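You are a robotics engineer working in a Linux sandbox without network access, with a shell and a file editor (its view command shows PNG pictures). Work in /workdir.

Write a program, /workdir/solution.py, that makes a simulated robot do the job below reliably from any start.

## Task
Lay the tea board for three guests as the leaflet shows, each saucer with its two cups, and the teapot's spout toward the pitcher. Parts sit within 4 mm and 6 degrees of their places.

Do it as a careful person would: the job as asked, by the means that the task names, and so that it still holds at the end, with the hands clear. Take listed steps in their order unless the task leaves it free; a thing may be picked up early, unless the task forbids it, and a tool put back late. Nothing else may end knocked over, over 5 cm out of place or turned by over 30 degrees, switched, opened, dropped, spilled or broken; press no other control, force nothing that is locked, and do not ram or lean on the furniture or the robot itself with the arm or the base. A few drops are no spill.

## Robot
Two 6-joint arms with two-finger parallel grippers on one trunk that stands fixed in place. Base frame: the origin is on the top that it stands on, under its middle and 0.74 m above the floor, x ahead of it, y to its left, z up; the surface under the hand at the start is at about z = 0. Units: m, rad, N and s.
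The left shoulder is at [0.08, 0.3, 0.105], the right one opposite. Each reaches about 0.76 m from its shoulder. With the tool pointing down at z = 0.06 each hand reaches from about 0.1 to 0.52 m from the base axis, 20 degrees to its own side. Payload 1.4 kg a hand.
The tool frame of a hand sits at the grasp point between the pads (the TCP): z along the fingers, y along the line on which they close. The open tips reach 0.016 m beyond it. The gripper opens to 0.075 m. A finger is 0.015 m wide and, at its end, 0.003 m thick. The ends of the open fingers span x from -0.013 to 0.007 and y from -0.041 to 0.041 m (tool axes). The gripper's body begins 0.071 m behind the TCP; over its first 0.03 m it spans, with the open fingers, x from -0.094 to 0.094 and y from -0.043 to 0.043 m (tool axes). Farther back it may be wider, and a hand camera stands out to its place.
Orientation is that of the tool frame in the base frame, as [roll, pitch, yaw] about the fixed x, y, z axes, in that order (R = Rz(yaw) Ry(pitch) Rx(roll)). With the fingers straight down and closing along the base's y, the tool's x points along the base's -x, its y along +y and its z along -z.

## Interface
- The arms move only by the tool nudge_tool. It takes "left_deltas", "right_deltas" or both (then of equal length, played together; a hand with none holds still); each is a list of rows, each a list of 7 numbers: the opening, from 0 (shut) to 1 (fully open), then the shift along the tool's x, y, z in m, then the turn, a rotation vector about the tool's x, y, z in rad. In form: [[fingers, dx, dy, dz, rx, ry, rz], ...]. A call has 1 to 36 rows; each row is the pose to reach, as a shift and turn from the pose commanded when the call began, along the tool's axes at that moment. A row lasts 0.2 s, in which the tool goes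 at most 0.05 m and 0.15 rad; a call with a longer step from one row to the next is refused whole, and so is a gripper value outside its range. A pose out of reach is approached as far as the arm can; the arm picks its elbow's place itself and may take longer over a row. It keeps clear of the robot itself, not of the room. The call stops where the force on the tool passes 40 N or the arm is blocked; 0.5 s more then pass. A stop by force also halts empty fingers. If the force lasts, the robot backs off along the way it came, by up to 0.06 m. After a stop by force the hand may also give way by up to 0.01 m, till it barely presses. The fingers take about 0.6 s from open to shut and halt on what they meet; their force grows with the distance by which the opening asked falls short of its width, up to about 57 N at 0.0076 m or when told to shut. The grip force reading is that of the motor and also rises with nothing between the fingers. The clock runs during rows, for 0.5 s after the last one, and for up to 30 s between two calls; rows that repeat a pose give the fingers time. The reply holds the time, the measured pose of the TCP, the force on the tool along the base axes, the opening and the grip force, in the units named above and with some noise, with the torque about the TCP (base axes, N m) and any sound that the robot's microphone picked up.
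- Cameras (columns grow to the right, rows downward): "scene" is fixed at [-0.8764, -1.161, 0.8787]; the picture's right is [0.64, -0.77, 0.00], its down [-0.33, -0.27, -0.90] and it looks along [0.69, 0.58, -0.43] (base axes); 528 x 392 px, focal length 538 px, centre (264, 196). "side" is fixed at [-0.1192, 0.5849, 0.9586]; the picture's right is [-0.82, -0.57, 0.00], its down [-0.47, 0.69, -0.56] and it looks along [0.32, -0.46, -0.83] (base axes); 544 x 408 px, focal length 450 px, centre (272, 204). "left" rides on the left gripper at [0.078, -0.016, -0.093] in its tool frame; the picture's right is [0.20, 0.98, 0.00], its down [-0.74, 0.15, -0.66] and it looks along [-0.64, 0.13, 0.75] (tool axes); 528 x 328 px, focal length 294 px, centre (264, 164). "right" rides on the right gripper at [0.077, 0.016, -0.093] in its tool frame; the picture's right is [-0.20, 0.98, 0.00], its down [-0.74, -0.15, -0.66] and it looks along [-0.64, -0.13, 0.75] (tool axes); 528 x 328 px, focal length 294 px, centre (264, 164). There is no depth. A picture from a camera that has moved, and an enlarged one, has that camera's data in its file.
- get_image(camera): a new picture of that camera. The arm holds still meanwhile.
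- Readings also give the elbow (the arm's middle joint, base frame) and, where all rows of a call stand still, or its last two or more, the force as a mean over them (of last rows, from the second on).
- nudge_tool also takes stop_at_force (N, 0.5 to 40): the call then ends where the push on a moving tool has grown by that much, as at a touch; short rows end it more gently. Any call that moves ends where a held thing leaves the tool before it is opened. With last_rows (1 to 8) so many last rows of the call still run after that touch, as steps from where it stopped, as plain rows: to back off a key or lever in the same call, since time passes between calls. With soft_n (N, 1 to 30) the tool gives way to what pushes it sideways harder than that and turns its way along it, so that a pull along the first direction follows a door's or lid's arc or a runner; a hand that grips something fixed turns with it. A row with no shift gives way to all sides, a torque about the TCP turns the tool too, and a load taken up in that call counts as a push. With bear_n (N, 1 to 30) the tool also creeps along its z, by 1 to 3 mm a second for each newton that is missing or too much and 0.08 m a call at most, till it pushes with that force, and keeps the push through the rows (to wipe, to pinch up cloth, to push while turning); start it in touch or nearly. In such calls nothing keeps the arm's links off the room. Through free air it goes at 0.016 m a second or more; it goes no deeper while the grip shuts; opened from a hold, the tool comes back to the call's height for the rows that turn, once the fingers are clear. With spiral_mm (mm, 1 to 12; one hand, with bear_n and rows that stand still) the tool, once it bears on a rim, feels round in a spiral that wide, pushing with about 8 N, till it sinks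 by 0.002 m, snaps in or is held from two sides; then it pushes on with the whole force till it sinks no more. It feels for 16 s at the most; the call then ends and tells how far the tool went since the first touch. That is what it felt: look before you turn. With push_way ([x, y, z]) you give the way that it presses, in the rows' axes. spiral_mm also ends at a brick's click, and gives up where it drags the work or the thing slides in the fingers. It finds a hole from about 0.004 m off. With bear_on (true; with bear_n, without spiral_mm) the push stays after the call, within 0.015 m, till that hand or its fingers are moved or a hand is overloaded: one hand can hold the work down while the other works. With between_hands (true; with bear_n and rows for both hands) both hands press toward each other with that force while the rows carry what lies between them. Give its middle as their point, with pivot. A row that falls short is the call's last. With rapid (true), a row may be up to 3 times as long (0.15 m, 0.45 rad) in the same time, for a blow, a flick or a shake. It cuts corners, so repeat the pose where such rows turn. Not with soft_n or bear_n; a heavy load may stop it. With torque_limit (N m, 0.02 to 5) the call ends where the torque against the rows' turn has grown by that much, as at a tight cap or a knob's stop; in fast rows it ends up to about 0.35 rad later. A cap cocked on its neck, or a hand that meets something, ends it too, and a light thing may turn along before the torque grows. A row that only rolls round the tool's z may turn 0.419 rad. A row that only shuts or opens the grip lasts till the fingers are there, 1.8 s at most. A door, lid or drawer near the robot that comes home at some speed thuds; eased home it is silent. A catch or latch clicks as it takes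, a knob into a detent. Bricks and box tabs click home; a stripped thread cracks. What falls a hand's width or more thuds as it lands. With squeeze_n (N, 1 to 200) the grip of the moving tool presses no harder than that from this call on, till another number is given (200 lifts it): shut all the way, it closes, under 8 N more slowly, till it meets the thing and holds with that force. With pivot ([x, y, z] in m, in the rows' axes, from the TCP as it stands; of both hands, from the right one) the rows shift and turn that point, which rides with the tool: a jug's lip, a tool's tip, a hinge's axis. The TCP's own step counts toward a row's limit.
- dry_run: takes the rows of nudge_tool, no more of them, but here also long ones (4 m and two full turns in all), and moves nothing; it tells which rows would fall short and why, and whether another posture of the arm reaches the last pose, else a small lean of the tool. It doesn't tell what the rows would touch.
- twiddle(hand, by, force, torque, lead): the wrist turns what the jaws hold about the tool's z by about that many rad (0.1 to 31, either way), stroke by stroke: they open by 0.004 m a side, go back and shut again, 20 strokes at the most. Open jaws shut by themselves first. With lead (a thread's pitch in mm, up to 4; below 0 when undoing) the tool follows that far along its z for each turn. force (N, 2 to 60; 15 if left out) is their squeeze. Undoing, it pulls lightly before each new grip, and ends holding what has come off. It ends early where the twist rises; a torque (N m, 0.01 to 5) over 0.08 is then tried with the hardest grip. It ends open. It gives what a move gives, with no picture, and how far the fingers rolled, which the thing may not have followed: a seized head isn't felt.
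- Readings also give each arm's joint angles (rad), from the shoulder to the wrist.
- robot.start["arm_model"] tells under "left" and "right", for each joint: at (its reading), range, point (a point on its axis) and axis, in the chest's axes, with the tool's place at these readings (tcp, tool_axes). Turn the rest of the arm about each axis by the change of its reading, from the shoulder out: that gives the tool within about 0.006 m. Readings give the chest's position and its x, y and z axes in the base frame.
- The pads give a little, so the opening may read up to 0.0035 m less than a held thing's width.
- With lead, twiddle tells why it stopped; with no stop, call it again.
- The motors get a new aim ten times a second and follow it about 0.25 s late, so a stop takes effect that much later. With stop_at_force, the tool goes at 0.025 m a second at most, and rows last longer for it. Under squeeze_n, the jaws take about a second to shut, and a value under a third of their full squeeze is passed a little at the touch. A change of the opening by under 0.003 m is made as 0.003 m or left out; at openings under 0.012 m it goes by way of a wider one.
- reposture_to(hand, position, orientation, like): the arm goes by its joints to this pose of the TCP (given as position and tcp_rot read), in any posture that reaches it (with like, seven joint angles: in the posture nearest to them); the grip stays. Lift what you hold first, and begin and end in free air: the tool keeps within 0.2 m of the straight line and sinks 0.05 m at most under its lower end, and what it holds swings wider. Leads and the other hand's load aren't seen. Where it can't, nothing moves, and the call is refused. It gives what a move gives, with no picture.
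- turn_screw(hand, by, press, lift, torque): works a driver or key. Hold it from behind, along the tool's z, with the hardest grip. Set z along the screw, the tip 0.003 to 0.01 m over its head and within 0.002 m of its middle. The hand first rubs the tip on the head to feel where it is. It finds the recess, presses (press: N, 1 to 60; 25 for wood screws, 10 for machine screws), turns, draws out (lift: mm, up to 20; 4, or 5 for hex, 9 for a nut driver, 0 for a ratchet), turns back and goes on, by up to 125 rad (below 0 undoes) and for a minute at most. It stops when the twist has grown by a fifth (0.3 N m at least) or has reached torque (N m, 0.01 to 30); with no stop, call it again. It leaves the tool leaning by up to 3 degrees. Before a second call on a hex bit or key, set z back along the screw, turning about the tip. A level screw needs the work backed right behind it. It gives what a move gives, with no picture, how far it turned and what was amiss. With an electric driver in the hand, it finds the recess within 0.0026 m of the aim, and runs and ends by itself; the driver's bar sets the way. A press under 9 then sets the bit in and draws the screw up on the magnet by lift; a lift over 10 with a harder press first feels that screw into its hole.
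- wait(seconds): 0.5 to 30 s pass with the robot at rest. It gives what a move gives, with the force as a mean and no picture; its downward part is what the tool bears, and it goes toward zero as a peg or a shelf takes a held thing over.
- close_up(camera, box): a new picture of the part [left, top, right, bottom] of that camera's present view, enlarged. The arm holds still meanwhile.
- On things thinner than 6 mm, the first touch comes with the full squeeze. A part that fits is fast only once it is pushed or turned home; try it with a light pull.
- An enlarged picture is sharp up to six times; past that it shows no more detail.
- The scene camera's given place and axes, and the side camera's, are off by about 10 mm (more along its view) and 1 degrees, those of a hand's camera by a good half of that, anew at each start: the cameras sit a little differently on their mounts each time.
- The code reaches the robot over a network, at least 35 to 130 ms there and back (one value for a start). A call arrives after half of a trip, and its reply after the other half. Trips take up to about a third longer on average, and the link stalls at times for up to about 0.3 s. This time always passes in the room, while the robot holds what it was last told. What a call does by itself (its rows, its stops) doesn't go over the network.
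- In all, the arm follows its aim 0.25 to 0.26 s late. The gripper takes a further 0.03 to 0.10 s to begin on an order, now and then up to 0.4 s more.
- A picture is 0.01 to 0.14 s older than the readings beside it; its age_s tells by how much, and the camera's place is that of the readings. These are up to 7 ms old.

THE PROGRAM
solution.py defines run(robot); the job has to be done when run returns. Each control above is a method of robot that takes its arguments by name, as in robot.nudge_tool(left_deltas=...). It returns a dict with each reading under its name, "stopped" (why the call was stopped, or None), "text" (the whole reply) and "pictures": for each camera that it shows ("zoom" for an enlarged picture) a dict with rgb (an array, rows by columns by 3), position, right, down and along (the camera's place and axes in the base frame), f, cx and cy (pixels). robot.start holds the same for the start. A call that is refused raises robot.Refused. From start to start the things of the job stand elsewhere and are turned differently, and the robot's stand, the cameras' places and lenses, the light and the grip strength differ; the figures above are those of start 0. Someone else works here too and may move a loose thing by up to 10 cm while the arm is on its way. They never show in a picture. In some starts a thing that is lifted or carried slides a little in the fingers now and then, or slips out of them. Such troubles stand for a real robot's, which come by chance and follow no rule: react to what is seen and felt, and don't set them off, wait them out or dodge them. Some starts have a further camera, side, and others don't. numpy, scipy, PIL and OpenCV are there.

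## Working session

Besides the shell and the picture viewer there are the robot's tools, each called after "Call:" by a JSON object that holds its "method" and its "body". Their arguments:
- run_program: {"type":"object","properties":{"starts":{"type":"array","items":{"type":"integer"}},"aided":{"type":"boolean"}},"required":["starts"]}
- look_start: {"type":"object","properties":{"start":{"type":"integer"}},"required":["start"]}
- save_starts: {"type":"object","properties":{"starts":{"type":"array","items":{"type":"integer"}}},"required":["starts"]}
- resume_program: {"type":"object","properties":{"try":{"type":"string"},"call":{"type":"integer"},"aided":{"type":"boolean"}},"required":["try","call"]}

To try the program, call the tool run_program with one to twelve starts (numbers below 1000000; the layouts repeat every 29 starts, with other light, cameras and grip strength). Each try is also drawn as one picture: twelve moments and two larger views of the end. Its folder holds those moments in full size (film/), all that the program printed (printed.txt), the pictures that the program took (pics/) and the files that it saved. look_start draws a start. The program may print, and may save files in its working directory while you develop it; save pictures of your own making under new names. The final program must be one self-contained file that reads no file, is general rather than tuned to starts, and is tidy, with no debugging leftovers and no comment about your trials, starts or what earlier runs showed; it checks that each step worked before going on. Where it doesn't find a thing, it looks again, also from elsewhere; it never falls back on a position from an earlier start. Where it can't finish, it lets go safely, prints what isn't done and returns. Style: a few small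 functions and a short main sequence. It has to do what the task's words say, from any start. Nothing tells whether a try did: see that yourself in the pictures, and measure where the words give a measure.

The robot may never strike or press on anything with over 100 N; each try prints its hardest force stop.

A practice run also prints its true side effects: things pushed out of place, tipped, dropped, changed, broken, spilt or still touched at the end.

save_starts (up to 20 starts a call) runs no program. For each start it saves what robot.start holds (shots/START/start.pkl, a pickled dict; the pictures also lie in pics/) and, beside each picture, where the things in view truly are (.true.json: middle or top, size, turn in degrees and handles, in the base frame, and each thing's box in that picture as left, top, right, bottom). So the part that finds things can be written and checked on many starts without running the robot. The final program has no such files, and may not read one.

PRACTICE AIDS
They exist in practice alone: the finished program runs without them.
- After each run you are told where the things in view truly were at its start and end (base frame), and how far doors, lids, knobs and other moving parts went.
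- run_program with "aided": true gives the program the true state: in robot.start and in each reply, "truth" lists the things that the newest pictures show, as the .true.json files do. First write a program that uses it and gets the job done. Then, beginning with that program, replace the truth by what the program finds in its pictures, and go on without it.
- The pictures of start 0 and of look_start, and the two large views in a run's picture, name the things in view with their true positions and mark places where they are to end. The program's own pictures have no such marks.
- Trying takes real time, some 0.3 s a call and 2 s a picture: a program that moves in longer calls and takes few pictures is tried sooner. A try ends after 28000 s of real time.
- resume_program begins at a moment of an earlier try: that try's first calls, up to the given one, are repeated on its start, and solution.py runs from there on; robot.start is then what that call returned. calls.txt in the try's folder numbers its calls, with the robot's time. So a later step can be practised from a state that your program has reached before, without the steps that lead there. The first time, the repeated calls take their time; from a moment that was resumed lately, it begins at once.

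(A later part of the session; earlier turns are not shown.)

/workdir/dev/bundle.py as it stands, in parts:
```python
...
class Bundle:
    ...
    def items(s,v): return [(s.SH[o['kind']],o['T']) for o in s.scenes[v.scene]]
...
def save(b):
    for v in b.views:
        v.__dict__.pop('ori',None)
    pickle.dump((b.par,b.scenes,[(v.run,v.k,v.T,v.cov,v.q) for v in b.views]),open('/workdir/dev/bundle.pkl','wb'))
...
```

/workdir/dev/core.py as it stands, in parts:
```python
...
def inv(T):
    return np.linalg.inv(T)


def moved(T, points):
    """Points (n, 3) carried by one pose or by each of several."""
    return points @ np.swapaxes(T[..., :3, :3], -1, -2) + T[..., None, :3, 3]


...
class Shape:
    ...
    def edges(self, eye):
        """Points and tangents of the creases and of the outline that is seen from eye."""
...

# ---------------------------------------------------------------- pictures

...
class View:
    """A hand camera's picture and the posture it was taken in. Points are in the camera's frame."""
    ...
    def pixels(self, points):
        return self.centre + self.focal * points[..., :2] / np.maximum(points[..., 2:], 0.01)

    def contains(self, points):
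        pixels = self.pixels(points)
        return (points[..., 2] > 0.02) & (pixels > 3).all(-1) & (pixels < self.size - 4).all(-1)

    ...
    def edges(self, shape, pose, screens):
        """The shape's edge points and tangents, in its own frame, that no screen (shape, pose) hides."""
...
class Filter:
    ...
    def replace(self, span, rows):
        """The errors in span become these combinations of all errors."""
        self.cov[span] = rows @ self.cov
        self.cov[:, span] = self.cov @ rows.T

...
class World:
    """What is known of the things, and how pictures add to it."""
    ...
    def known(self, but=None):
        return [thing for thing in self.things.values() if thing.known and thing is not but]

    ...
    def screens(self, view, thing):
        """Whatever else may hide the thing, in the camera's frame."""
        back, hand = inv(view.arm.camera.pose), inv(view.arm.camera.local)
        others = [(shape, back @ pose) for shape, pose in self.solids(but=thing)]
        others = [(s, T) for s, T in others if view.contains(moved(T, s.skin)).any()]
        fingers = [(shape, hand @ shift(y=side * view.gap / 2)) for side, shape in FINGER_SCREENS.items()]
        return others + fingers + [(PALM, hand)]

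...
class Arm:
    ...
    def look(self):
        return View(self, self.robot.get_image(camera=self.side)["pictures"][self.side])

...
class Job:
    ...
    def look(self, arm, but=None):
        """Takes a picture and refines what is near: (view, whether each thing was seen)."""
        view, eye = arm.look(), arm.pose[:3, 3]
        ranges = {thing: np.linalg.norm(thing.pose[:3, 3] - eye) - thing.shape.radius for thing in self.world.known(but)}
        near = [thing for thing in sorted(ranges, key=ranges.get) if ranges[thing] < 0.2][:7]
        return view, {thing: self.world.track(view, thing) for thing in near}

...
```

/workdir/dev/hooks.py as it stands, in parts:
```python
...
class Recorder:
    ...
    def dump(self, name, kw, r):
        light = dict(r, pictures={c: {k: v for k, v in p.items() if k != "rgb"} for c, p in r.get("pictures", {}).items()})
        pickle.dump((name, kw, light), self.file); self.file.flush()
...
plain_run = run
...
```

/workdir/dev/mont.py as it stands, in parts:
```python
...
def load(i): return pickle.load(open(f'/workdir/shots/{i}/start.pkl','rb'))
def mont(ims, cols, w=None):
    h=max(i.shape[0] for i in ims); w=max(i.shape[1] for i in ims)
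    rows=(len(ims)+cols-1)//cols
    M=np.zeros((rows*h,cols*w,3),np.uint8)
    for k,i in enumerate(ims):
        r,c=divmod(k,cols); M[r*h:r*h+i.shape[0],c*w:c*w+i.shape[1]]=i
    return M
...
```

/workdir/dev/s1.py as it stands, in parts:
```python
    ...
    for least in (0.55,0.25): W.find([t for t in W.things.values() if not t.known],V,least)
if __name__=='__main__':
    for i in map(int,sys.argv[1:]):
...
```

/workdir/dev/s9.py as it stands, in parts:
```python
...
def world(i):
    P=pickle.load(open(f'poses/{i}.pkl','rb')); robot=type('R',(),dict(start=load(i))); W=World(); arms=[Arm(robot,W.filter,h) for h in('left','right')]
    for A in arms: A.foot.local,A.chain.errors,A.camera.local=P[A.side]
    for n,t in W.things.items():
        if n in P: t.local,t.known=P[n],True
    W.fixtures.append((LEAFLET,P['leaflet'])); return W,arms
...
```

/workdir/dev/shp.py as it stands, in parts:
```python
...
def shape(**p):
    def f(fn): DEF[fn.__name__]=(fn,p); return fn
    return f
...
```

```bash
cd /workdir/runs; head -150 018_start1/printed.txt | cut -c1-220
```

```text
      see board:147/0.88/0.9/11 board:484/0.92/0.6/7 board:591/0.89/1.0/7 board:304/0.87/1.0/4 board:654/0.88/0.8/9 board:686/0.92/0.8/2 board:200/0.85/0.8/7 board:805/0.90/0.8/5 board:275/0.88/0.8/3 wtc:37/0.55/0.8/5 wt
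[44 61s] PLAN pan 1.1 right tilt 20 20 at [ 216.2 -388.6   -0.1] 
      see block:143/0.82/1.0/4 grate:462/0.93/0.9/7 pitcher:121/0.83/0.9/12 teapot:184/0.87/1.0/1 pan:270/0.88/0.9/3
[46 95s] 
      see pan:317/0.86/0.8/8 block:133/0.87/1.0/4 grate:373/0.93/0.9/4 pitcher:125/0.85/0.9/8 teapot:137/0.83/1.0/5 infuser:91/0.62/0.4/3
[48 96s] 
[49 98s] grasp [ 0.1 -1.5  0.8 -0.1 -0.2  0.3]
      see board:442/0.77/0.4/9 pan:330/0.65/0.5/3 scoop:243/0.88/0.8/9
[54 108s] 
      see board:408/0.72/0.4/5 pan:329/0.78/0.5/4 scoop:254/0.88/0.8/15
[56 109s] 
      see board:437/0.82/0.5/6 pan:331/0.77/0.5/1 scoop:249/0.88/0.8/7
[58 110s] 
[61 113s] lower [-0.4 -0.4 18.8 -0.2  0.3 -0. ] F [-2.6 -1.1 -2.3] gap 57.6
[62 114s] lowered [-0.3 -0.6 11.8 -0.2  0.3 -0. ] F [0.5 1.2 0.3] gap 57.6
[63 115s] lowered [ 0.2 -0.3  0.  -0.1  0.1 -0.1] F [2.  1.  7.9] gap 57.6
      see board:513/0.78/0.7/7 pan:334/0.71/0.5/1 scoop:223/0.93/0.8/5
[64 115s] release [-0.3  0.3  0.3  0.   0.2  0.1] F [2.  1.  7.9] gap 57.6
      see board:574/0.83/0.9/8 pan:269/0.80/0.3/5 scoop:226/0.87/1.0/4
[67 118s] PLACED pan True [ 0.4  0.   1.4 -1.2 -1.  -0.2]
[67 118s] PLAN grate 1.1 right tilt -15 -14 at [ 348.8 -355.2   -0.2] 
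      see board:286/0.92/0.9/13 teapot:215/0.91/0.9/10 !brush:29/1.00/0.0/1 grate:328/0.91/0.9/0
[69 122s] 
      see grate:414/0.89/0.9/1 board:198/0.90/0.8/2 teapot:150/0.89/1.0/1 !brush:24/0.98/0.0/1
[71 124s] 
[72 125s] grasp [ 0.9  0.8  0.5  0.1  0.2 -0.1]
      see board:458/0.76/0.8/10 grate:428/0.84/0.9/3 pan:29/0.96/0.1/3 brush:132/0.92/0.9/7 scoop:52/0.95/0.8/2
[77 137s] 
      see board:421/0.70/0.9/6 grate:434/0.85/0.9/2 brush:111/0.94/0.8/6 scoop:64/0.97/0.8/3
[79 138s] 
      see board:406/0.77/0.9/7 grate:433/0.85/0.9/0 brush:111/0.94/0.8/6 scoop:66/0.96/0.8/3
[81 139s] 
[84 142s] lower [ 0.4  0.2  8.   0.2 -0.1  0.2] F [ 2.6  0.7 -1.1] gap 57.6
[85 143s] lowered [-0.3  0.1  2.1  0.3  0.2  0.2] F [-0.2  0.5  1.8] gap 57.6
      see board:389/0.78/0.9/12 grate:442/0.82/0.9/6 brush:110/0.95/0.8/5 scoop:68/0.93/0.8/3
[86 143s] release [-1.3 -0.   2.6  0.3  0.6  0.3] F [-0.2  0.5  1.8] gap 57.6
      see board:487/0.75/0.8/3 grate:344/0.92/1.0/6 brush:89/0.92/0.9/4 scoop:41/0.95/0.8/1
[89 146s] PUT grate True [-2.5  0.2  1.7  0.3  3.1  0.5]
[89 146s] PLAN grate 1.2 right tilt -22 -19 at [414.3 -68.1  36.4] 
      see board:421/0.76/0.8/7 scoop:84/0.99/0.8/3 brush:50/0.95/0.9/1 grate:473/0.85/0.9/4
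[91 148s] 
      see board:385/0.69/0.8/15 grate:554/0.84/0.9/9 !pan:52/0.90/0.0/1 scoop:105/0.98/0.8/6 brush:43/0.93/0.8/2 gs:55/0.98/0.9/11
[93 149s] 
[94 151s] grasp [ 0.1  0.6 -0.3  0.3  0.4  0.1]
      see board:411/0.73/0.8/5 grate:574/0.75/0.8/1 scoop:106/0.99/0.8/4 brush:72/0.94/0.8/2 gs:51/0.97/0.9/8
[98 155s] 
      see board:405/0.74/0.8/4 grate:573/0.78/0.8/0 scoop:107/0.99/0.8/4 brush:77/0.92/0.8/2 gs:43/0.96/0.9/4
[100 156s] 
      see !board:392/0.75/0.0/3 grate:575/0.78/0.8/0 scoop:111/0.98/0.8/4 brush:76/0.91/0.8/1 gs:24/1.00/0.8/1
[102 157s] 
[106 160s] lower [-0.4  0.4  7.7  0.1 -0.   0. ] F [ 0.2 -0.3 -1.3] gap 57.9
[107 162s] lowered [ 1.3  0.4  1.3 -0.1  0.1 -0.2] F [-4.4 -1.4 -0.9] gap 57.9
      see !board:369/0.65/0.0/7 grate:566/0.77/0.8/0 scoop:114/0.98/0.8/11 brush:76/0.90/0.8/1
[108 162s] release [ 0.8  0.2  1.  -0.2  0.1 -0.1] F [-4.4 -1.4 -0.9] gap 57.9
      see board:408/0.78/0.8/17 grate:502/0.82/0.9/7 scoop:82/0.99/0.8/5 brush:54/0.95/0.9/1 gs:138/0.91/0.9/4
[111 164s] PLACED grate True [ 0.6  0.2 -1.4 -0.1  1.4 -0.2]
[111 164s] PLAN teapot 0.8 right tilt 20 19 at [ 455.9 -368.4    0.1] 
      see board:282/0.92/0.9/12 strainer:154/0.85/1.0/1 !teapot:238/0.10/0.0/30
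[113 169s] TROUBLE teapot it is not where it was
      see pitcher:121/0.53/1.0/16 board:112/0.91/0.9/4 strainer:180/0.91/0.7/2
[115 173s] find teapot 0.69 False False [ 360.6 -369.5   -0.9]
[115 173s] PLAN teapot 0.8 right tilt 20 19 at [ 360.9 -369.8   -0. ] 
      see board:353/0.91/0.9/6 pitcher:76/0.63/0.7/2 teapot:292/0.93/0.8/3
[117 177s] 
      see teapot:317/0.87/0.9/11 board:342/0.90/1.0/17 pitcher:65/0.62/0.4/8
[119 179s] 
[120 181s] grasp [ 0.3 -0.2  0.6 -0.1 -0.1 -0. ]
      see board:248/0.96/0.7/10 teapot:291/0.81/0.9/2 grate:274/0.91/0.8/7 scoop:62/0.72/0.9/1 brush:97/0.93/0.6/3
[124 188s] 
      see board:257/0.97/0.7/9 teapot:292/0.82/0.9/0 grate:279/0.86/0.5/5 scoop:82/0.80/0.9/2 brush:98/0.96/0.6/3
[126 189s] 
      see board:264/0.97/0.7/5 teapot:293/0.84/0.9/0 grate:288/0.83/0.5/4 scoop:75/0.80/0.8/0 brush:95/0.96/0.6/2
[128 190s] 
[130 192s] lower [-0.5  0.1  7.3  0.2  0.1  0.1] F [-0.6 -0.6 -2.1] gap 51.2
[131 193s] lowered [-0.8  0.4  2.4  0.1  0.2 -0. ] F [ 0.   0.6 -0.3] gap 51.2
[132 210s] STOP None | ["right joints allow a turn about the tool's z of: [1.745, -2.443]", 'the right tool went since the first touch: [0.0001, 0.0, -0.0001]']
[132 210s] felt [ 0.8  2.4 -0.8  0.9  0.5 -0.3] F [0.4 0.9 4.2] gap 51.2
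      see board:262/0.94/0.7/16 teapot:298/0.84/0.9/14 grate:291/0.85/0.5/3 scoop:79/0.85/0.8/2 brush:111/0.95/0.6/8
[133 210s] release [-0.4  1.8 -0.3  0.6  0.5 -0.1] F [0.4 0.9 4.2] gap 51.2
      see board:229/0.98/0.9/6 teapot:300/0.90/0.9/4 grate:142/0.90/0.2/3 scoop:75/0.85/0.9/0 brush:123/0.95/0.7/3
[136 213s] PLACED teapot True [-0.5  0.  -0.2 -0.3  0.3  0.3]
[136 213s] PLAN infuser 0.8 right tilt 20 20 at [ 332.7 -592.9   -0. ] 
      see lid:100/0.96/1.0/1 infuser:176/0.85/0.2/2
[138 218s] 
      see infuser:202/0.80/0.2/4 lid:45/0.94/1.0/2
[140 220s] 
[142 222s] grasp [ 0.5 -0.6  1.1 -0.2 -0.2 -0.3]
      see board:175/0.97/0.8/5 infuser:197/0.66/0.4/2 teapot:217/0.88/0.8/1 !grate:42/0.99/0.1/0 scoop:75/0.73/0.9/1 brush:165/0.94/0.7/9
[147 232s] 
      see board:200/0.96/0.9/8 infuser:198/0.64/0.4/0 teapot:215/0.89/1.0/11 !grate:64/0.93/0.1/3 scoop:78/0.66/0.9/1 brush:160/0.94/0.6/9
[149 233s] 
      see board:191/0.96/0.9/3 infuser:197/0.69/0.4/0 teapot:213/0.88/0.9/1 !grate:62/0.94/0.1/1 scoop:77/0.71/0.9/0 brush:156/0.93/0.6/8
[151 234s] 
[152 235s] lower [-0.3  0.2 46.8  0.2 -0.  -0.2] F [1.8 1.4 0.6] gap 51.2
[153 236s] lowered [-0.8  0.4 37.4 -0.2 -0.  -0.2] F [1.5 0.8 1. ] gap 51.2
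[154 238s] lowered [0.1 1.  5.6 0.1 0.4 0. ] F [3.8 2.9 3.1] gap 51.2
      see board:253/0.97/0.8/5 teapot:234/0.72/0.8/1 infuser:141/0.80/0.3/4 grate:216/0.91/0.3/1 !pan:26/0.81/0.0/0 scoop:23/0.86/0.5/0 brush:129/0.92/0.5/6
[155 238s] release [-0.4  1.5  5.3  0.2  0.4 -0. ] F [3.8 2.9 3.1] gap 51.2
      see board:195/0.97/0.9/5 teapot:159/0.88/0.7/9 infuser:147/0.87/0.4/7 grate:69/0.99/0.2/1 scoop:60/0.78/0.8/1 brush:159/0.95/0.6/9
[158 241s] PLACED infuser True [-1.1  2.8  1.5 -0.3 -0.5 -0.1]
[158 241s] PLAN lid 0.9 right tilt 25 24 at [ 516.5 -558.6    0. ] 
      see strainer:185/0.88/0.9/1 lid:131/0.90/1.0/0
[160 245s] 
      see lid:137/0.90/1.0/4 strainer:154/0.83/1.0/3
[162 246s] 
[163 248s] grasp [-0.9 -0.8 -1.2 -0.1 -0.  -0.1]
      see board:165/0.96/0.9/4 lid:119/0.79/1.0/1 teapot:187/0.80/0.8/5 infuser:100/0.83/0.2/5 grate:45/0.95/0.2/1 scoop:55/0.68/0.8/0
[168 256s] 
      see board:203/0.98/0.9/3 lid:117/0.79/1.0/0 teapot:202/0.75/0.9/1 !infuser:89/0.78/0.1/2 grate:57/0.98/0.2/2 scoop:38/0.81/0.8/0
[170 257s] 
      see board:205/0.98/0.9/3 lid:116/0.81/1.0/0 teapot:195/0.74/0.9/2 !infuser:91/0.71/0.1/1 grate:54/0.98/0.2/1 scoop:29/0.70/0.8/0
[172 258s] 
[175 261s] lower [-0.5  0.4 10.2 -0.   0.1  0.2] F [1.4 1.1 2.8] gap 14.1
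[176 262s] lowered [-3.6  9.3  8.5  2.3  0.9 -0. ] F [ 2.5  1.9 10. ] gap 14.1
[177 275s] STOP stopped in row 1 (right hand): it sank and bears again, or is held from two sides; the commanded pose is now the measured one | ["right joints allow a turn about the tool's z of: [2.094, -2.094]", 'the ri
[177 275s] felt [ 0.7  1.1  2.9 -0.3  0.3  0.2] F [2.5 1.4 3. ] gap 14.1
[178 276s] lowered [-0.1  0.2  1.9  0.2  0.2  0.3] F [1.8 0.1 9.2] gap 14.1
      see board:210/0.98/0.9/8 lid:116/0.85/1.0/1 teapot:205/0.79/0.9/6 !infuser:61/0.55/0.0/11 grate:94/0.90/0.2/2
[179 276s] release [0.5 0.5 2.4 0.2 0.  0.2] F [1.8 0.1 9.2] gap 14.1
      see board:129/0.97/0.9/1 lid:132/0.85/1.0/4 teapot:163/0.77/1.0/8 !infuser:51/0.69/0.0/2 grate:30/0.86/0.2/0 scoop:52/0.78/0.8/0
[182 278s] PUT lid True [-0.6 -1.2  2.2  0.7 -0.1  0.1]
[182 278s] PLAN lid 0.9 right tilt 30 29 at [417.1 -68.1 107.8] 
      see board:139/0.98/0.9/2 teapot:72/0.73/0.9/8 !infuser:53/0.68/0.1/7 scoop:81/0.94/0.7/2 lid:132/0.81/1.0/1
[184 281s] 
      see board:152/0.95/0.9/4 lid:140/0.88/1.0/10 teapot:128/0.74/0.9/9 !infuser:53/0.47/0.0/4 scoop:75/0.93/0.7/4
[186 282s] 
[187 284s] grasp [-0.5 -0.6 -0.9 -0.3 -0.2 -0.4]
      see board:115/0.95/0.9/2 lid:124/0.83/1.0/0 teapot:183/0.75/0.7/9 infuser:104/0.74/0.2/10 !grate:23/0.96/0.1/0 scoop:26/0.71/0.8/1
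[191 289s] 
      see board:134/0.96/0.9/1 lid:124/0.82/1.0/0 teapot:190/0.75/0.8/6 infuser:101/0.74/0.1/3 !grate:21/0.88/0.1/0
[193 290s] 
      see board:152/0.98/0.9/7 lid:126/0.79/1.0/0 teapot:201/0.76/0.9/7 !infuser:89/0.66/0.1/5 grate:26/0.94/0.1/2 scoop:28/0.75/0.6/1
[195 291s] 
[197 293s] lower [-0.2  0.2 10.3  0.2  0.1 -0.2] F [2.4 2.  0.6] gap 13.8
[198 294s] lowered [-4.4  9.8  7.8  2.1  1.1  0.1] F [1.6 2.6 6.7] gap 13.8
[199 300s] STOP stopped in row 1 (right hand): it sank and bears again, or is held from two sides; the commanded pose is now the measured one | ["right joints allow a turn about the tool's z of: [2.094, -2.094]", 'the ri
[199 300s] felt [-2.6  5.1  2.9  1.1  0.4  0.2] F [ 0.1 -0.1  1. ] gap 13.8
[200 301s] lowered [-2.5  4.9  2.   1.1  0.5  0. ] F [-3.4 -2.8 -0.9] gap 13.8
      see board:135/0.98/0.9/5 lid:125/0.84/0.9/32 teapot:193/0.57/0.9/19 !infuser:82/0.66/0.1/4 grate:27/0.88/0.1/4 scoop:28/0.86/0.5/0
[201 301s] release [-2.5  4.4  2.3  0.3 -0.   0.1] F [-3.4 -2.8 -0.9] gap 13.8
      see board:70/0.99/0.9/3 lid:129/0.90/1.0/24 teapot:123/0.71/1.0/5 !infuser:51/0.69/0.0/1 scoop:47/0.77/0.7/1
[204 304s] PLACED lid True [-1.2 -0.4  0.5  1.1  0.1  0.1]
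[204 304s] PLAN pitcher 0.9 right tilt 0 0 at [ 340.  -493.3    0.2] 
      see pitcher:204/0.55/0.8/4
[206 308s] TROUBLE pitcher it has moved
[206 308s] PLAN pitcher 0.8 right tilt 15 15 at [ 340.7 -494.8   -0. ] 
      see pitcher:190/0.68/0.7/9
[208 310s] TROUBLE pitcher it has moved
[208 310s] PLAN pitcher 0.8 right tilt 15 15 at [ 338.6 -494.     0.2] 
      see pitcher:188/0.68/0.6/3
```

View /workdir/runs/018_start1/film.png

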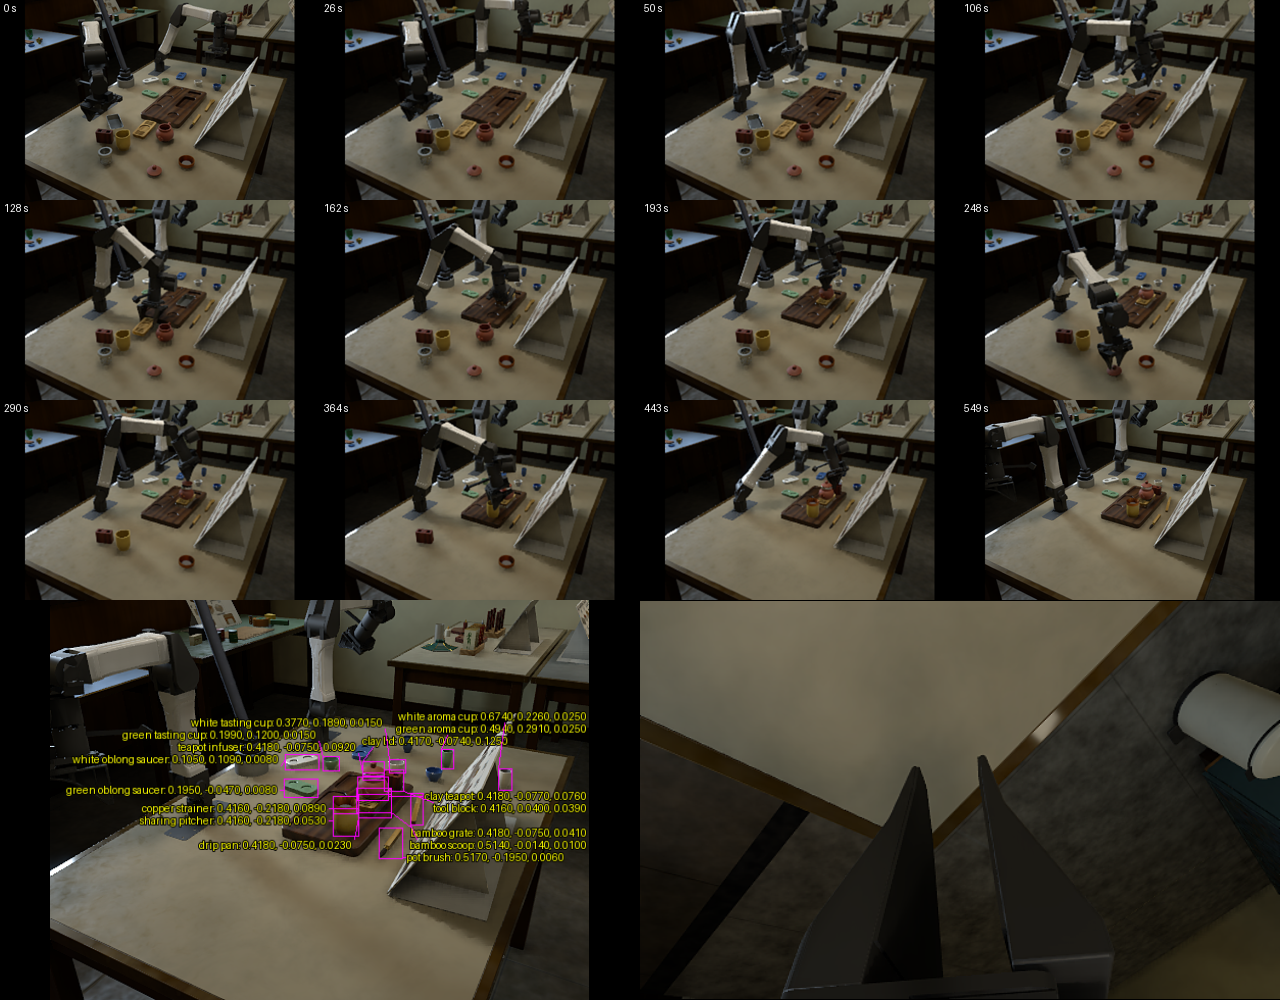

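```bash
cd /workdir/runs; sed -n '151,330p' 018_start1/printed.txt | grep -v '^\[[0-9]* [0-9]*s\] $' | cut -c1-170 | head -120
```

```text
      see pitcher:202/0.71/0.7/2 block:27/0.94/1.0/1
[213 316s] grasp [ 0.3  0.1 -0.6 -0.2  0.1 -0.5]
      see board:298/0.90/0.9/4 pitcher:192/0.64/0.4/3 teapot:102/0.72/0.9/2 grate:232/0.94/0.3/3 brush:48/0.93/0.3/1 pan:65/0.97/0.1/4 !infuser:27/0.36/0.1/1
      see board:282/0.86/0.8/3 pitcher:184/0.64/0.4/2 teapot:114/0.69/0.9/3 grate:237/0.95/0.3/4 brush:37/0.96/0.2/2 pan:69/0.96/0.1/1 !infuser:32/0.44/0.1/1
      see board:258/0.89/0.8/3 pitcher:185/0.67/0.4/1 teapot:112/0.71/0.9/1 grate:232/0.93/0.3/2 !brush:39/0.95/0.0/2 pan:73/0.98/0.1/1 !infuser:22/0.20/0.1/1
[223 328s] lower [ 0.6  0.   6.4 -0.  -0.  -0.1] F [2.7 0.8 0. ] gap 55.7
[224 328s] lowered [-0.4  1.   2.4  0.1  0.2 -0.1] F [-0.8 -1.3  0.8] gap 55.7
[225 346s] STOP None | ["right joints allow a turn about the tool's z of: [2.618, -1.571]", 'the right tool went since the first touch: [-0.0002, 0.0001, -0.0001]']
[225 346s] felt [ 0.6  0.8  0.4 -0.1 -0.1  0.5] F [-3.6 -1.8  2.3] gap 55.7
      see board:253/0.87/0.8/8 pitcher:172/0.70/0.4/1 teapot:93/0.79/0.9/3 grate:225/0.95/0.3/2 !brush:33/1.00/0.0/7 pan:69/0.91/0.1/1
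[226 346s] release [ 0.2  0.7  0.7 -0.  -0.1  0.6] F [-3.6 -1.8  2.3] gap 55.7
      see board:304/0.96/0.9/3 pitcher:190/0.63/0.5/6 teapot:113/0.77/0.9/2 grate:201/0.95/0.3/3 lid:42/0.90/0.8/10 !infuser:26/0.49/0.1/1 pan:73/0.93/0.1/2
[229 348s] PUT pitcher True [-0.9  1.3  2.1  0.7 -0.   1.7]
[229 348s] PLAN pitcher 0.8 right tilt 15 15 at [ 411.9 -214.2   22.3] 
      see board:321/0.96/0.9/2 teapot:107/0.81/0.9/2 lid:39/0.88/0.9/1 grate:200/0.95/0.3/5 !infuser:24/0.37/0.1/4 pan:68/0.95/0.1/1 brush:104/0.90/0.8/3 pitcher:181/0.68
      see board:291/0.93/0.9/6 pitcher:188/0.70/0.4/3 teapot:69/0.77/0.9/1 grate:169/0.94/0.3/2 brush:58/0.92/0.6/2 pan:61/0.88/0.2/1
[234 353s] grasp [-0.4  0.  -0.3 -0.1  0.  -0.5]
      see board:302/0.92/0.9/3 pitcher:192/0.63/0.5/0 teapot:99/0.75/0.9/1 grate:210/0.96/0.3/2 brush:51/0.90/0.4/1 pan:57/0.98/0.1/1 !infuser:28/0.37/0.1/1
      see board:299/0.89/0.9/5 pitcher:195/0.64/0.4/0 teapot:100/0.72/0.8/1 grate:227/0.96/0.3/2 brush:40/0.97/0.2/3 pan:63/0.95/0.1/1 !infuser:34/0.44/0.1/1
      see board:283/0.87/0.8/3 pitcher:195/0.63/0.4/0 teapot:104/0.74/0.9/1 grate:231/0.95/0.3/2 brush:38/0.97/0.1/4 pan:56/0.98/0.1/0
[246 363s] lower [ 0.2  0.   7.2  0.2 -0.  -0.1] F [-3.1 -0.1 -2.8] gap 56.6
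[247 364s] lowered [-1.3  1.7  0.9  0.6  0.2 -0.2] F [1.8 0.6 5. ] gap 56.6
      see board:270/0.89/0.9/2 pitcher:175/0.67/0.4/2 teapot:76/0.88/0.9/2 grate:204/0.94/0.3/2 !brush:36/0.99/0.0/2 pan:58/0.96/0.2/1
[248 364s] release [-1.   2.   1.1  0.5  0.1  0.1] F [1.8 0.6 5. ] gap 56.6
      see board:306/0.96/0.9/2 pitcher:185/0.68/0.5/2 teapot:104/0.79/0.9/1 grate:200/0.96/0.3/2 lid:36/0.91/0.9/2 !infuser:24/0.36/0.1/3 pan:64/0.93/0.1/2
[251 367s] PUT pitcher True [-1.2  2.3  2.1  1.   0.3  0.2]
[251 367s] PLAN pitcher 0.8 right tilt 14 15 at [ 409.8 -215.2   22.3] 
      see board:330/0.95/0.9/2 teapot:103/0.77/0.9/2 lid:40/0.90/0.9/0 grate:205/0.96/0.3/4 !infuser:27/0.44/0.1/5 pan:62/0.91/0.1/1 brush:104/0.89/0.8/2 pitcher:179/0.67
      see board:292/0.80/0.9/7 pitcher:188/0.69/0.4/5 teapot:70/0.78/0.9/2 grate:183/0.95/0.3/2 brush:56/0.94/0.6/4 pan:58/0.90/0.2/1
[257 372s] grasp [ 0.2 -0.5  1.3 -0.1 -0.1 -0.2]
      see board:297/0.90/0.9/4 pitcher:197/0.64/0.4/1 teapot:99/0.72/0.9/1 grate:225/0.95/0.3/1 brush:45/0.95/0.3/2 pan:55/0.94/0.1/0 !infuser:30/0.41/0.1/1
      see board:290/0.89/0.9/12 pitcher:197/0.66/0.5/0 teapot:99/0.72/0.9/4 grate:239/0.95/0.3/3 brush:41/0.98/0.3/2 pan:50/0.99/0.1/2 !infuser:35/0.46/0.1/1
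      see board:284/0.89/0.9/2 pitcher:195/0.67/0.4/0 teapot:98/0.68/0.9/1 grate:228/0.94/0.3/1 !brush:34/0.98/0.0/1 pan:51/0.94/0.1/1
[268 381s] lower [ 0.   0.1  6.9 -0.1  0.  -0.3] F [ 2.1  0.6 -1.2] gap 56.6
[269 382s] lowered [-1.3  0.5  3.5 -0.2  0.2 -0.4] F [ 1.9 -0.6  8.2] gap 56.6
[270 399s] STOP None | ["right joints allow a turn about the tool's z of: [2.793, -1.396]", 'the right tool went since the first touch: [-0.0004, 0.0003, -0.0034]']
[270 399s] felt [-0.1  1.2  0.2 -0.1 -0.5  0.7] F [-2.6  0.   0.5] gap 56.6
      see board:278/0.89/0.8/4 pitcher:176/0.70/0.4/7 teapot:80/0.84/0.9/1 grate:214/0.94/0.3/1 !brush:37/0.99/0.0/3 pan:45/0.97/0.2/0
[271 399s] release [-0.4  1.4  0.4  0.2 -0.5  0.7] F [-2.6  0.   0.5] gap 56.6
      see board:339/0.97/0.9/3 pitcher:176/0.69/0.5/5 teapot:96/0.79/0.9/1 grate:204/0.94/0.3/4 lid:36/0.93/0.8/1 !infuser:24/0.38/0.1/3 pan:55/0.90/0.1/1
[274 402s] PLACED pitcher True [-1.2  2.6  1.6  1.   0.   0.7]
[274 402s] PLAN strainer 0.9 right tilt 30 29 at [ 592.7 -467.4    0. ] 
      see strainer:196/0.86/0.9/1
      see strainer:204/0.83/1.0/11
[279 409s] grasp [ 0.2 -1.2  0.3 -0.  -0.4  0.1]
      see board:83/0.93/0.8/4 strainer:182/0.85/0.9/0 pitcher:134/0.69/0.3/13 teapot:102/0.77/0.9/1 grate:181/0.97/0.3/2 lid:44/0.97/0.7/1 !infuser:35/0.63/0.1/3
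      see board:91/0.85/0.7/4 strainer:179/0.83/0.9/0 pitcher:128/0.75/0.2/4 teapot:106/0.71/0.9/1 grate:201/0.94/0.4/2 lid:42/0.93/0.7/4 !pan:28/0.88/0.0/2
      see board:91/0.89/0.7/4 strainer:183/0.80/1.0/0 pitcher:123/0.80/0.2/5 teapot:103/0.71/0.9/1 grate:213/0.95/0.4/2 lid:36/0.96/0.6/3 !pan:29/0.94/0.0/2
[288 419s] lower [ 0.4 -0.1 10.3  0.2  0.2  0.2] F [2.4 0.4 0.7] gap 55.4
[289 420s] lowered [-0.5 -0.8  1.6 -0.5 -0.2  0.1] F [0.5 1.1 0.7] gap 55.4
[290 421s] lowered [ 0.3 -0.5 -0.1 -0.4 -0.1  0.1] F [-0.8 -0.2  0.9] gap 55.4
      see board:112/0.83/0.7/1 strainer:158/0.81/0.9/0 pitcher:90/0.90/0.1/7 teapot:106/0.74/0.9/1 grate:220/0.95/0.5/2 !pan:36/0.97/0.0/4 brush:34/0.64/0.4/2
[291 421s] release [ 0.  -0.7  0.5 -0.4 -0.2  0. ] F [-0.8 -0.2  0.9] gap 55.4
      see board:64/0.95/0.8/1 strainer:185/0.84/0.9/2 pitcher:53/0.87/0.3/4 teapot:140/0.77/0.9/2 lid:115/0.91/0.8/0 grate:114/0.98/0.2/1 !infuser:51/0.59/0.1/1
[294 424s] PLACED strainer True [ 0.1 -0.9 -0.8 -0.3  0.5 -0.1]
[294 424s] PLAN block 1.4 right tilt 25 25 at [ 243.  -496.7    0.1] 
      see block:257/0.91/0.9/0
      see block:311/0.88/1.0/2
[299 430s] grasp [ 0.5 -0.2  0.6 -0.  -0.2  0.2]
      see board:230/0.87/0.6/9 block:261/0.92/1.0/3 teapot:144/0.79/0.9/3 grate:269/0.91/0.5/7 pan:69/0.93/0.1/4 !infuser:51/0.43/0.2/6 lid:80/0.80/0.8/8
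      see board:225/0.87/0.7/5 block:268/0.92/1.0/0 teapot:146/0.82/0.9/3 grate:261/0.90/0.5/5 pan:58/0.93/0.1/4 infuser:54/0.54/0.2/12 lid:46/0.75/0.7/11
      see board:220/0.91/0.7/7 block:257/0.91/1.0/0 teapot:152/0.77/0.9/5 grate:259/0.92/0.6/6 pan:62/0.94/0.1/3 !infuser:34/0.33/0.2/6
[313 447s] lower [ 0.2 -0.  12.  -0.1 -0.1 -0. ] F [ 1.1  1.8 -1.1] gap 29.1
[314 448s] lowered [ 0.3  0.   3.8 -0.1 -0.1 -0. ] F [2.8 2.5 0.3] gap 29.1
[315 449s] lowered [ 1.  -0.8 -0.3  0.   0.  -0.1] F [-1.7 -1.  -0.6] gap 29.1
      see board:225/0.89/0.7/2 block:225/0.93/1.0/1 teapot:126/0.82/0.9/2 grate:252/0.87/0.6/10 pan:62/0.95/0.1/6
[316 449s] release [ 0.4 -0.5 -0.2  0.1  0.1 -0.1] F [-1.7 -1.  -0.6] gap 29.1
      see board:191/0.93/0.7/8 teapot:193/0.75/0.9/2 block:254/0.86/1.0/3 grate:273/0.85/0.5/16 lid:125/0.80/0.8/9 infuser:59/0.58/0.1/13 pan:75/0.97/0.1/6
[319 452s] PLACED block True [-0.6  0.3 -0.5 -0.2  0.1  0.2]
[319 452s] PLAN scoop 3.2 left tilt 25 25 at [521.1 -76.5   5.8] ('spot', array([154.1, 493.8]))
      see board:207/0.67/0.9/20 teapot:144/0.80/0.9/7 grate:278/0.82/0.5/11 !pan:67/0.90/0.0/4 block:117/0.95/0.8/1 scoop:169/0.77/0.9/0
[324 468s] TROUBLE scoop it has to be taken in another way
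[324 468s] PLAN scoop 3.3 right tilt 0 0 at [520.7 -75.7   6. ] ('spot', array([ 454.2, -534.9]))
      see board:269/0.72/0.8/8 teapot:135/0.79/1.0/2 grate:251/0.86/0.5/6 !pan:73/0.92/0.0/4 brush:67/0.90/0.9/1 scoop:154/0.85/0.8/11
[329 484s] TROUBLE scoop it has to be taken in another way
[329 484s] PLAN scoop 3.2 left tilt 25 25 at [520.4 -77.    6.1] ('spot', array([154.1, 493.8]))
      see board:205/0.73/0.9/18 teapot:153/0.77/0.9/11 grate:277/0.84/0.5/18 !pan:66/0.89/0.0/4 block:113/0.95/0.8/1 scoop:168/0.83/0.9/20
      see board:261/0.85/0.7/19 scoop:191/0.80/0.8/32 teapot:49/0.94/0.8/3 grate:194/0.67/0.4/15 !pan:54/0.95/0.0/8
[337 502s] grasp [-0.4 -0.3  1.8  0.2 -0.3  0.2]
[339 505s] TROUBLE scoop there is no clear way
      see board:429/0.91/0.9/3 block:234/0.85/0.9/5 teapot:148/0.81/0.9/2 btc:95/0.90/1.0/2 grate:195/0.90/0.4/5 !pan:81/0.94/0.1/1
[343 511s] find scoop 0.19 False False [499.8  53.1   6.1]
Traceback (most recent call last):
  File "solution.py", line 1553, in run
    try: plain_run(Recorder(robot))
         ~~~~~~~~~^^^^^^^^^^^^^^^^^
  File "solution.py", line 1489, in run
    job.lay(part)
    ~~~~~~~^^^^^^
  File "solution.py", line 1464, in lay
    self.search(thing)
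    ~~~~~~~~~~~^^^^^^^
  File "solution.py", line 1386, in search
    self.travel(arm, mirrored(arm, posture))
    ~~~~~~~~~~~^^^^^^^^^^^^^^^^^^^^^^^^^^^^^
  File "solution.py", line 1360, in travel
    arm.follow(*plan_route(self.world, arm, posture))
    ~~~~~~~~~~^^^^^^^^^^^^^^^^^^^^^^^^^^^^^^^^^^^^^^^
  File "solution.py", line 1142, in follow
    if self.play([step_of(inv(self.reading) @ pose) for pose in poses[k:k + 20]]):
       ~~~~~~~~~^^^^^^^^^^^^^^^^^^^^^^^^^^^^^^^^^^^^^^^^^^^^^^^^^^^^^^^^^^^^^^^^^
  File "solution.py", line 1127, in play
    reply = self.robot.nudge_tool(**{self.side + "_deltas": rows}, **options)
  File "solution.py", line 1544, in call
    r = getattr(self.robot, name)(**kw); DEV["calls"] += 1; DEV["t"] = r.get("time", DEV["t"])
Refused: row 1 steps farther than a row can; nothing moved
Traceback (most recent call last):
  File "solution.py", line 1553, in run
    try: plain_run(Recorder(robot))
         ~~~~~~~~~^^^^^^^^^^^^^^^^^
  File "solution.py", line 1489, in run
    job.lay(part)
    ~~~~~~~^^^^^^
  File "solution.py", line 1464, in lay
    self.search(thing)
```

```bash
cd /workdir/runs; grep -v '^\[[0-9]* [0-9]*s\] $' 018_start2/printed.txt | cut -c1-170 | head -62
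```

```text
      see board:291/0.88/0.9/9 board:687/0.89/0.8/8 board:595/0.94/0.8/7 board:146/0.92/0.9/5 board:234/0.92/0.6/3 board:182/0.91/0.9/1 board:396/0.85/0.7/7 board:571/0.9
[44 63s] PLAN pan 0.9 left tilt 20 20 at [ 135.2 -136.3   -0. ] 
      see !board:517/0.80/0.8/53 !block:82/0.88/1.0/51 grate:227/0.72/0.8/18 !pan:256/0.30/0.4/22
[47 102s] TROUBLE pan it is not where it was
      see board:309/0.93/0.9/13
[52 116s] PLAN pan 0.9 left tilt 10 10 at [  38.9 -137.     0. ] 
      see pan:320/0.85/0.7/1
      see pan:393/0.86/0.8/4 board:134/0.89/0.8/17
[61 135s] grasp [-0.3 -0.5  0.7  0.   0.1  0.2]
[63 138s] route tight 3
      see board:497/0.79/0.9/23 pan:433/0.81/0.8/4 scoop:142/0.98/1.0/23 brush:87/0.98/0.8/6
      see board:485/0.79/1.0/4 pan:431/0.80/0.8/0 scoop:123/0.99/1.0/8 brush:97/0.96/0.9/3
      see board:457/0.78/1.0/5 pan:436/0.83/0.7/0 scoop:122/0.98/1.0/8 brush:101/0.96/0.8/4
[73 149s] lower [ 0.1  0.2 19.4 -0.1 -0.1 -0.1] F [ 0.  -0.3 -0.9] gap 57.8
[74 150s] lowered [-0.4 -1.8 15.   0.1 -0.1 -0.1] F [ 3.  -0.9  9.6] gap 57.8
[75 160s] STOP stopped in row 1 (left hand): it sank and bears again, or is held from two sides; the commanded pose is now the measured one | ["left joints allow a turn a
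[75 160s] felt [1.8 0.8 6.6 0.9 0.8 0.6] F [-0.1 -0.1 -0.2] gap 57.8
[76 161s] lowered [0.5 1.1 5.2 0.4 0.2 0.7] F [ 2.9 -2.6 13.4] gap 57.8
[77 177s] STOP None | ["left joints allow a turn about the tool's z of: [0.873, -3.316]", 'the left tool went since the first touch: [0.0003, -0.0008, 0.0003]']
[77 177s] felt [ 3.3  0.7  6.6  1.7  0.9 -0.4] F [ 5.7 -0.9  2.9] gap 57.8
      see board:429/0.84/0.6/38 pan:441/0.62/0.5/11 scoop:120/0.99/1.0/12 brush:97/0.96/0.8/5
[78 177s] release [ 0.7  1.4  7.5  1.8  1.5 -0.1] F [ 5.7 -0.9  2.9] gap 57.8
      see board:564/0.79/0.7/6 pan:310/0.81/0.8/31 scoop:142/0.99/1.0/6 brush:89/0.96/1.0/2
[81 180s] PUT pan True [-0.7  1.7  7.8  0.1  7.3 -0. ]
[81 180s] PLAN pan 0.8 left tilt 13 20 at [415.6 118.5  16.4] 
      see board:546/0.83/0.6/10 scoop:137/0.99/1.0/4 brush:83/0.99/1.0/2 pan:312/0.87/0.8/6
      see board:534/0.82/0.6/36 pan:388/0.87/0.8/6 scoop:141/0.98/1.0/7 brush:85/0.97/1.0/4
[86 186s] grasp [-0.8 -1.4 -0.3  0.1 -0.3  0.2]
      see board:454/0.83/0.9/26 pan:421/0.82/0.5/2 scoop:121/0.99/0.9/6 brush:110/0.98/0.8/3
      see board:452/0.86/0.9/7 pan:423/0.83/0.5/0 scoop:115/0.99/0.9/7 brush:112/0.98/0.8/3
      see board:465/0.88/1.0/2 pan:423/0.81/0.5/0 scoop:111/0.99/0.9/4 brush:112/0.97/0.9/2
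[99 197s] lower [ 0.9  0.1 19.5  0.2 -0.   0.1] F [ 2.   0.3 -0.3] gap 57.8
[100 198s] lowered [ 0.2  0.  10.7  0.3 -0.2  0. ] F [-0.4 -0.3  0.7] gap 57.8
[101 200s] lowered [ 0.  -0.4  3.2 -0.2  0.1 -0.2] F [ 3.8 -0.9 11.2] gap 57.8
[102 217s] STOP None | ["left joints allow a turn about the tool's z of: [0.873, -3.316]", 'the left tool went since the first touch: [0.0, 0.0001, 0.0001]']
[102 217s] felt [-0.5 -0.4  4.  -0.7  0.  -0.2] F [ 1.5 -2.   3. ] gap 57.8
      see board:491/0.85/0.6/1 pan:419/0.82/0.5/1 scoop:100/1.00/1.0/1 brush:105/0.96/0.9/2
[103 217s] release [-0.7 -0.5  3.8 -0.7  0.  -0.2] F [ 1.5 -2.   3. ] gap 57.8
      see board:477/0.81/0.6/10 pan:313/0.93/0.8/10 scoop:140/0.99/1.0/2 brush:101/0.94/1.0/3
[106 220s] PLACED pan True [-0.1 -0.5  0.8 -0.3  1.4  0.2]
[106 220s] PLAN grate 1.2 left tilt 25 24 at [ 360.8 -169.9   -0. ] 
      see board:83/0.89/1.0/10 teapot:175/0.91/1.0/2 block:93/0.95/1.0/7 pitcher:37/0.94/1.0/0 strainer:78/0.91/1.0/0 grate:501/0.89/0.9/0
      see grate:543/0.88/0.8/16 board:106/0.84/1.0/7 teapot:149/0.83/0.9/11 block:64/0.91/1.0/5 strainer:81/0.95/1.0/4
[112 228s] grasp [-0.3 -1.   1.4  0.  -0.   0.1]
      see board:513/0.78/0.8/23 grate:531/0.84/0.9/4 !pan:129/0.78/0.1/8 scoop:151/0.99/1.0/12 brush:88/0.97/0.9/3
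      see board:535/0.83/0.8/7 grate:529/0.86/0.9/0 !pan:121/0.81/0.1/13 scoop:170/0.97/1.0/6 brush:93/0.97/0.9/4
      see board:562/0.85/0.8/3 grate:530/0.88/0.9/0 !pan:113/0.69/0.0/8 scoop:165/0.97/1.0/3 brush:88/0.96/0.8/2
[125 243s] lower [-0.2 -0.7  7.9 -0.   0.3 -0.1] F [-2.2 -0.1 -1.7] gap 57.5
[126 244s] lowered [-1.   0.2  0.7  0.2  0.1  0.1] F [ 1.2 -0.1  1.7] gap 57.5
      see board:569/0.82/0.9/1 grate:506/0.88/0.9/2 !pan:59/0.78/0.0/1 scoop:148/0.99/1.0/2 brush:78/0.96/0.9/1
[127 244s] release [-1.1 -0.2  0.8  0.2  0.3  0. ] F [ 1.2 -0.1  1.7] gap 57.5
      see board:474/0.83/0.9/2 grate:470/0.93/0.9/4 scoop:188/0.87/1.0/3 brush:84/0.94/0.9/2
[130 247s] PLACED grate True [-2.4 -0.3  1.1 -0.1  1.5  0.6]
[130 247s] PLAN teapot 1.0 right tilt 35 37 at [ 455.6 -188.8   -0.1] 
      see pitcher:104/0.78/0.9/6 board:294/0.92/0.7/8 teapot:224/0.94/0.8/1
      see teapot:252/0.90/0.9/8 pitcher:103/0.89/0.9/5 board:318/0.91/0.6/5 infuser:139/0.63/0.3/3
[138 262s] grasp [ 0.2 -0.6  0.8  0.2  0.2  0.1]
[140 266s] STOP stopped in row 2 (right hand): the held thing left the tool; the commanded pose is now the measured one | ["right joints allow a turn about the tool's z o
[140 266s] TROUBLE teapot it slipped out of the fingers
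      see strainer:159/0.93/0.7/3 pitcher:46/0.90/0.6/1
[144 272s] find teapot 0.79 False False [ 451.1 -189.4    0.1]
[144 272s] PLAN teapot 1.0 right tilt 35 37 at [ 451.3 -189.4    0. ] 
```

```bash
cd /workdir/dev
cat > replay.py <<'E'
"""Replays a run with its own solution.py (or with core.py + hooks if 'new'), dumping the looks."""
import sys,os,pickle,importlib.util,numpy as np
from PIL import Image
class Done(BaseException): pass
def records(run):
    f=open(f'{run}/rec.pkl','rb'); out=[]
    while True:
        try: out.append(pickle.load(f))
        except EOFError: return out
def with_pics(run,k,r):
    for c,p in r.get('pictures',{}).items(): p['rgb']=np.array(Image.open(f'{run}/pics/{k+(k>0):03d}_{c}.png'))[...,:3]
    return r
class Stub:
    Refused=Done
    def __init__(s,run,last=None): s.run,s.R,s.k=run,records(run)[:last],0; s.start=with_pics(run,0,s.R[0][2])
    def __getattr__(s,name):
        def call(**kw):
            s.k+=1
            if s.k>=len(s.R) or s.R[s.k][0]!=name: print('replay ends at',s.k,name); raise Done
            r=s.R[s.k][2]; return with_pics(s.run,s.k,dict(r,pictures={c:dict(p) for c,p in r.get('pictures',{}).items()}))
        return call
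def module(path):
    spec=importlib.util.spec_from_file_location('sol',path); m=importlib.util.module_from_spec(spec); sys.modules['sol']=m; spec.loader.exec_module(m); return m
if __name__=='__main__':
    run=os.path.abspath(sys.argv[1]); m=module(run+'/solution.py'); stub=Stub(run); f=open(run+'/looks.pkl','wb'); look=m.Job.look
    def dumped(job,arm,*a,**k):
        out=look(job,arm,*a,**k); pickle.dump(dict(call=stub.k,side=arm.side,q=arm.q,gap=arm.gap,mount=arm.camera.local,camera=arm.camera.pose,hue=arm.table_hue,load=arm.load and arm.load.name,poses={t.name:t.pose for t in job.world.known()},seen={t.name:v for t,v in out[1].items()}),f); return out
    m.Job.look=dumped; m.note=lambda *a:None
    try: m.plain_run(stub)
    except Done: pass
E
cat > ov.py <<'E'
"""ov.py run call[:thing]... : overlays from looks.pkl, enlarged round a thing"""
import sys,pickle,types; from core import *; from mont import mont,Image; from replay import records
def looks(run):
    f=open(f'{run}/looks.pkl','rb'); out={}
    while True:
        try: l=pickle.load(f); out[l['call']]=l
        except EOFError: return out
def scene(run,l,R):
    W=World(); p=dict(R[l['call']][2]['pictures'][l['side']],rgb=np.array(Image.open(f"{run}/pics/{l['call']+1:03d}_{l['side']}.png"))[...,:3])
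    arm=types.SimpleNamespace(q=l['q'],gap=l['gap'],table_hue=l['hue'],camera=types.SimpleNamespace(pose=l['camera'],local=l['mount']))
    for n,T in l['poses'].items(): W.things[n].local,W.things[n].known=T,True
    return W,View(arm,p)
def draw(W,v,focus=None,size=640,marks=True):
    back=inv(v.arm.camera.pose); c,s=np.zeros(2),size/528; h=int(size*328/528)
    if focus:
        t=W.things[focus]; u=v.pixels(moved(back@t.pose,t.shape.skin)); w=np.ptp(u,axis=0).max()*1.25+20; s=size/w; c=(u.min(0)+u.max(0))/2-w/2; h=size
    g=(v.rgb/max(np.percentile(v.rgb,99),60)).clip(0,1)**0.6*255
    im=cv2.warpAffine(g.astype('u1'),np.array([[s,0,-c[0]*s],[0,s,-c[1]*s]]),(size,h),flags=cv2.INTER_CUBIC)
    for t in W.known() if marks else []:
        T=back@t.pose
        if not v.contains(moved(T,t.shape.skin)).any(): continue
        for u in (v.pixels(moved(T,v.edges(t.shape,T,W.screens(v,t))[0]))-c)*s: cv2.circle(im,(int(u[0]*16),int(u[1]*16)),14,(255,255,0) if t.name==focus else (0,255,255),-1,cv2.LINE_AA,4)
    return im
if __name__=='__main__':
    run='/workdir/runs/'+sys.argv[1]; L=looks(run); R=records(run); ims=[]
    for a in sys.argv[2:]:
        c,_,f=a.partition(':'); raw=c.endswith('r'); c=min(L,key=lambda k:abs(k-int(c.rstrip('r')))); im=draw(*scene(run,L[c],R),f.replace('_',' ') or None,marks=not raw); cv2.putText(im,str(c),(5,20),0,.7,(255,0,255),2); ims.append(im)
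    Image.fromarray(mont(ims,2 if len(ims)<5 else 3)).save('a.png')
E
export OMP_NUM_THREADS=1 OPENBLAS_NUM_THREADS=1; (python replay.py ../runs/018_start1 & python replay.py ../runs/018_start2; wait); python ov.py 018_start1 136:teapot 158:teapot 158r:teapot 172:lid 204:teapot 204r:teapot
```

```text
Traceback (most recent call last):
  File "/workdir/dev/replay.py", line 29, in <module>
    try: m.plain_run(stub)
         ~~~~~~~~~~~^^^^^^
  File "/workdir/runs/018_start1/solution.py", line 1487, in run
    job.survey()
    ~~~~~~~~~~^^
  File "/workdir/runs/018_start1/solution.py", line 1346, in survey
    views.append(arm.look())
                 ~~~~~~~~^^
  File "/workdir/runs/018_start1/solution.py", line 1122, in look
    return View(self, self.robot.get_image(camera=self.side)["pictures"][self.side])
                      ~~~~~~~~~~~~~~~~~~~~^^^^^^^^^^^^^^^^^^
  File "/workdir/dev/replay.py", line 20, in call
    r=s.R[s.k][2]; return with_pics(s.run,s.k,dict(r,pictures={c:dict(p) for c,p in r.get('pictures',{}).items()}))
                          ~~~~~~~~~^^^^^^^^^^^^^^^^^^^^^^^^^^^^^^^^^^^^^^^^^^^^^^^^^^^^^^^^^^^^^^^^^^^^^^^^^^^^^^^^
  File "/workdir/dev/replay.py", line 11, in with_pics
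    for c,p in r.get('pictures',{}).items(): p['rgb']=np.array(Image.open(f'{run}/pics/{k+(k>0):03d}_{c}.png'))[...,:3]
                                                               ~~~~~~~~~~^^^^^^^^^^^^^^^^^^^^^^^^^^^^^^^^^^^^^
FileNotFoundError: [Errno 2] No such file or directory: '/workdir/runs/018_start1/pics/010_left.png'
Traceback (most recent call last):
  File "/workdir/dev/replay.py", line 29, in <module>
    try: m.plain_run(stub)
         ~~~~~~~~~~~^^^^^^
  File "/workdir/runs/018_start2/solution.py", line 1487, in run
    job.survey()
    ~~~~~~~~~~^^
  File "/workdir/runs/018_start2/solution.py", line 1346, in survey
    views.append(arm.look())
                 ~~~~~~~~^^
  File "/workdir/runs/018_start2/solution.py", line 1122, in look
    return View(self, self.robot.get_image(camera=self.side)["pictures"][self.side])
                      ~~~~~~~~~~~~~~~~~~~~^^^^^^^^^^^^^^^^^^
  File "/workdir/dev/replay.py", line 20, in call
    r=s.R[s.k][2]; return with_pics(s.run,s.k,dict(r,pictures={c:dict(p) for c,p in r.get('pictures',{}).items()}))
                          ~~~~~~~~~^^^^^^^^^^^^^^^^^^^^^^^^^^^^^^^^^^^^^^^^^^^^^^^^^^^^^^^^^^^^^^^^^^^^^^^^^^^^^^^^
  File "/workdir/dev/replay.py", line 11, in with_pics
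    for c,p in r.get('pictures',{}).items(): p['rgb']=np.array(Image.open(f'{run}/pics/{k+(k>0):03d}_{c}.png'))[...,:3]
                                                               ~~~~~~~~~~^^^^^^^^^^^^^^^^^^^^^^^^^^^^^^^^^^^^^
FileNotFoundError: [Errno 2] No such file or directory: '/workdir/runs/018_start2/pics/010_left.png'
Traceback (most recent call last):
  File "/workdir/dev/ov.py", line 27, in <module>
    c,_,f=a.partition(':'); raw=c.endswith('r'); c=min(L,key=lambda k:abs(k-int(c.rstrip('r')))); im=draw(*scene(run,L[c],R),f.replace('_',' ') or None,marks=not raw); cv2.putText(im,str(c),(5,20),0,.7,(255,0,255),2); ims.append(im)
                                                   ~~~^^^^^^^^^^^^^^^^^^^^^^^^^^^^^^^^^^^^^^^^^^
ValueError: min() iterable argument is empty
```

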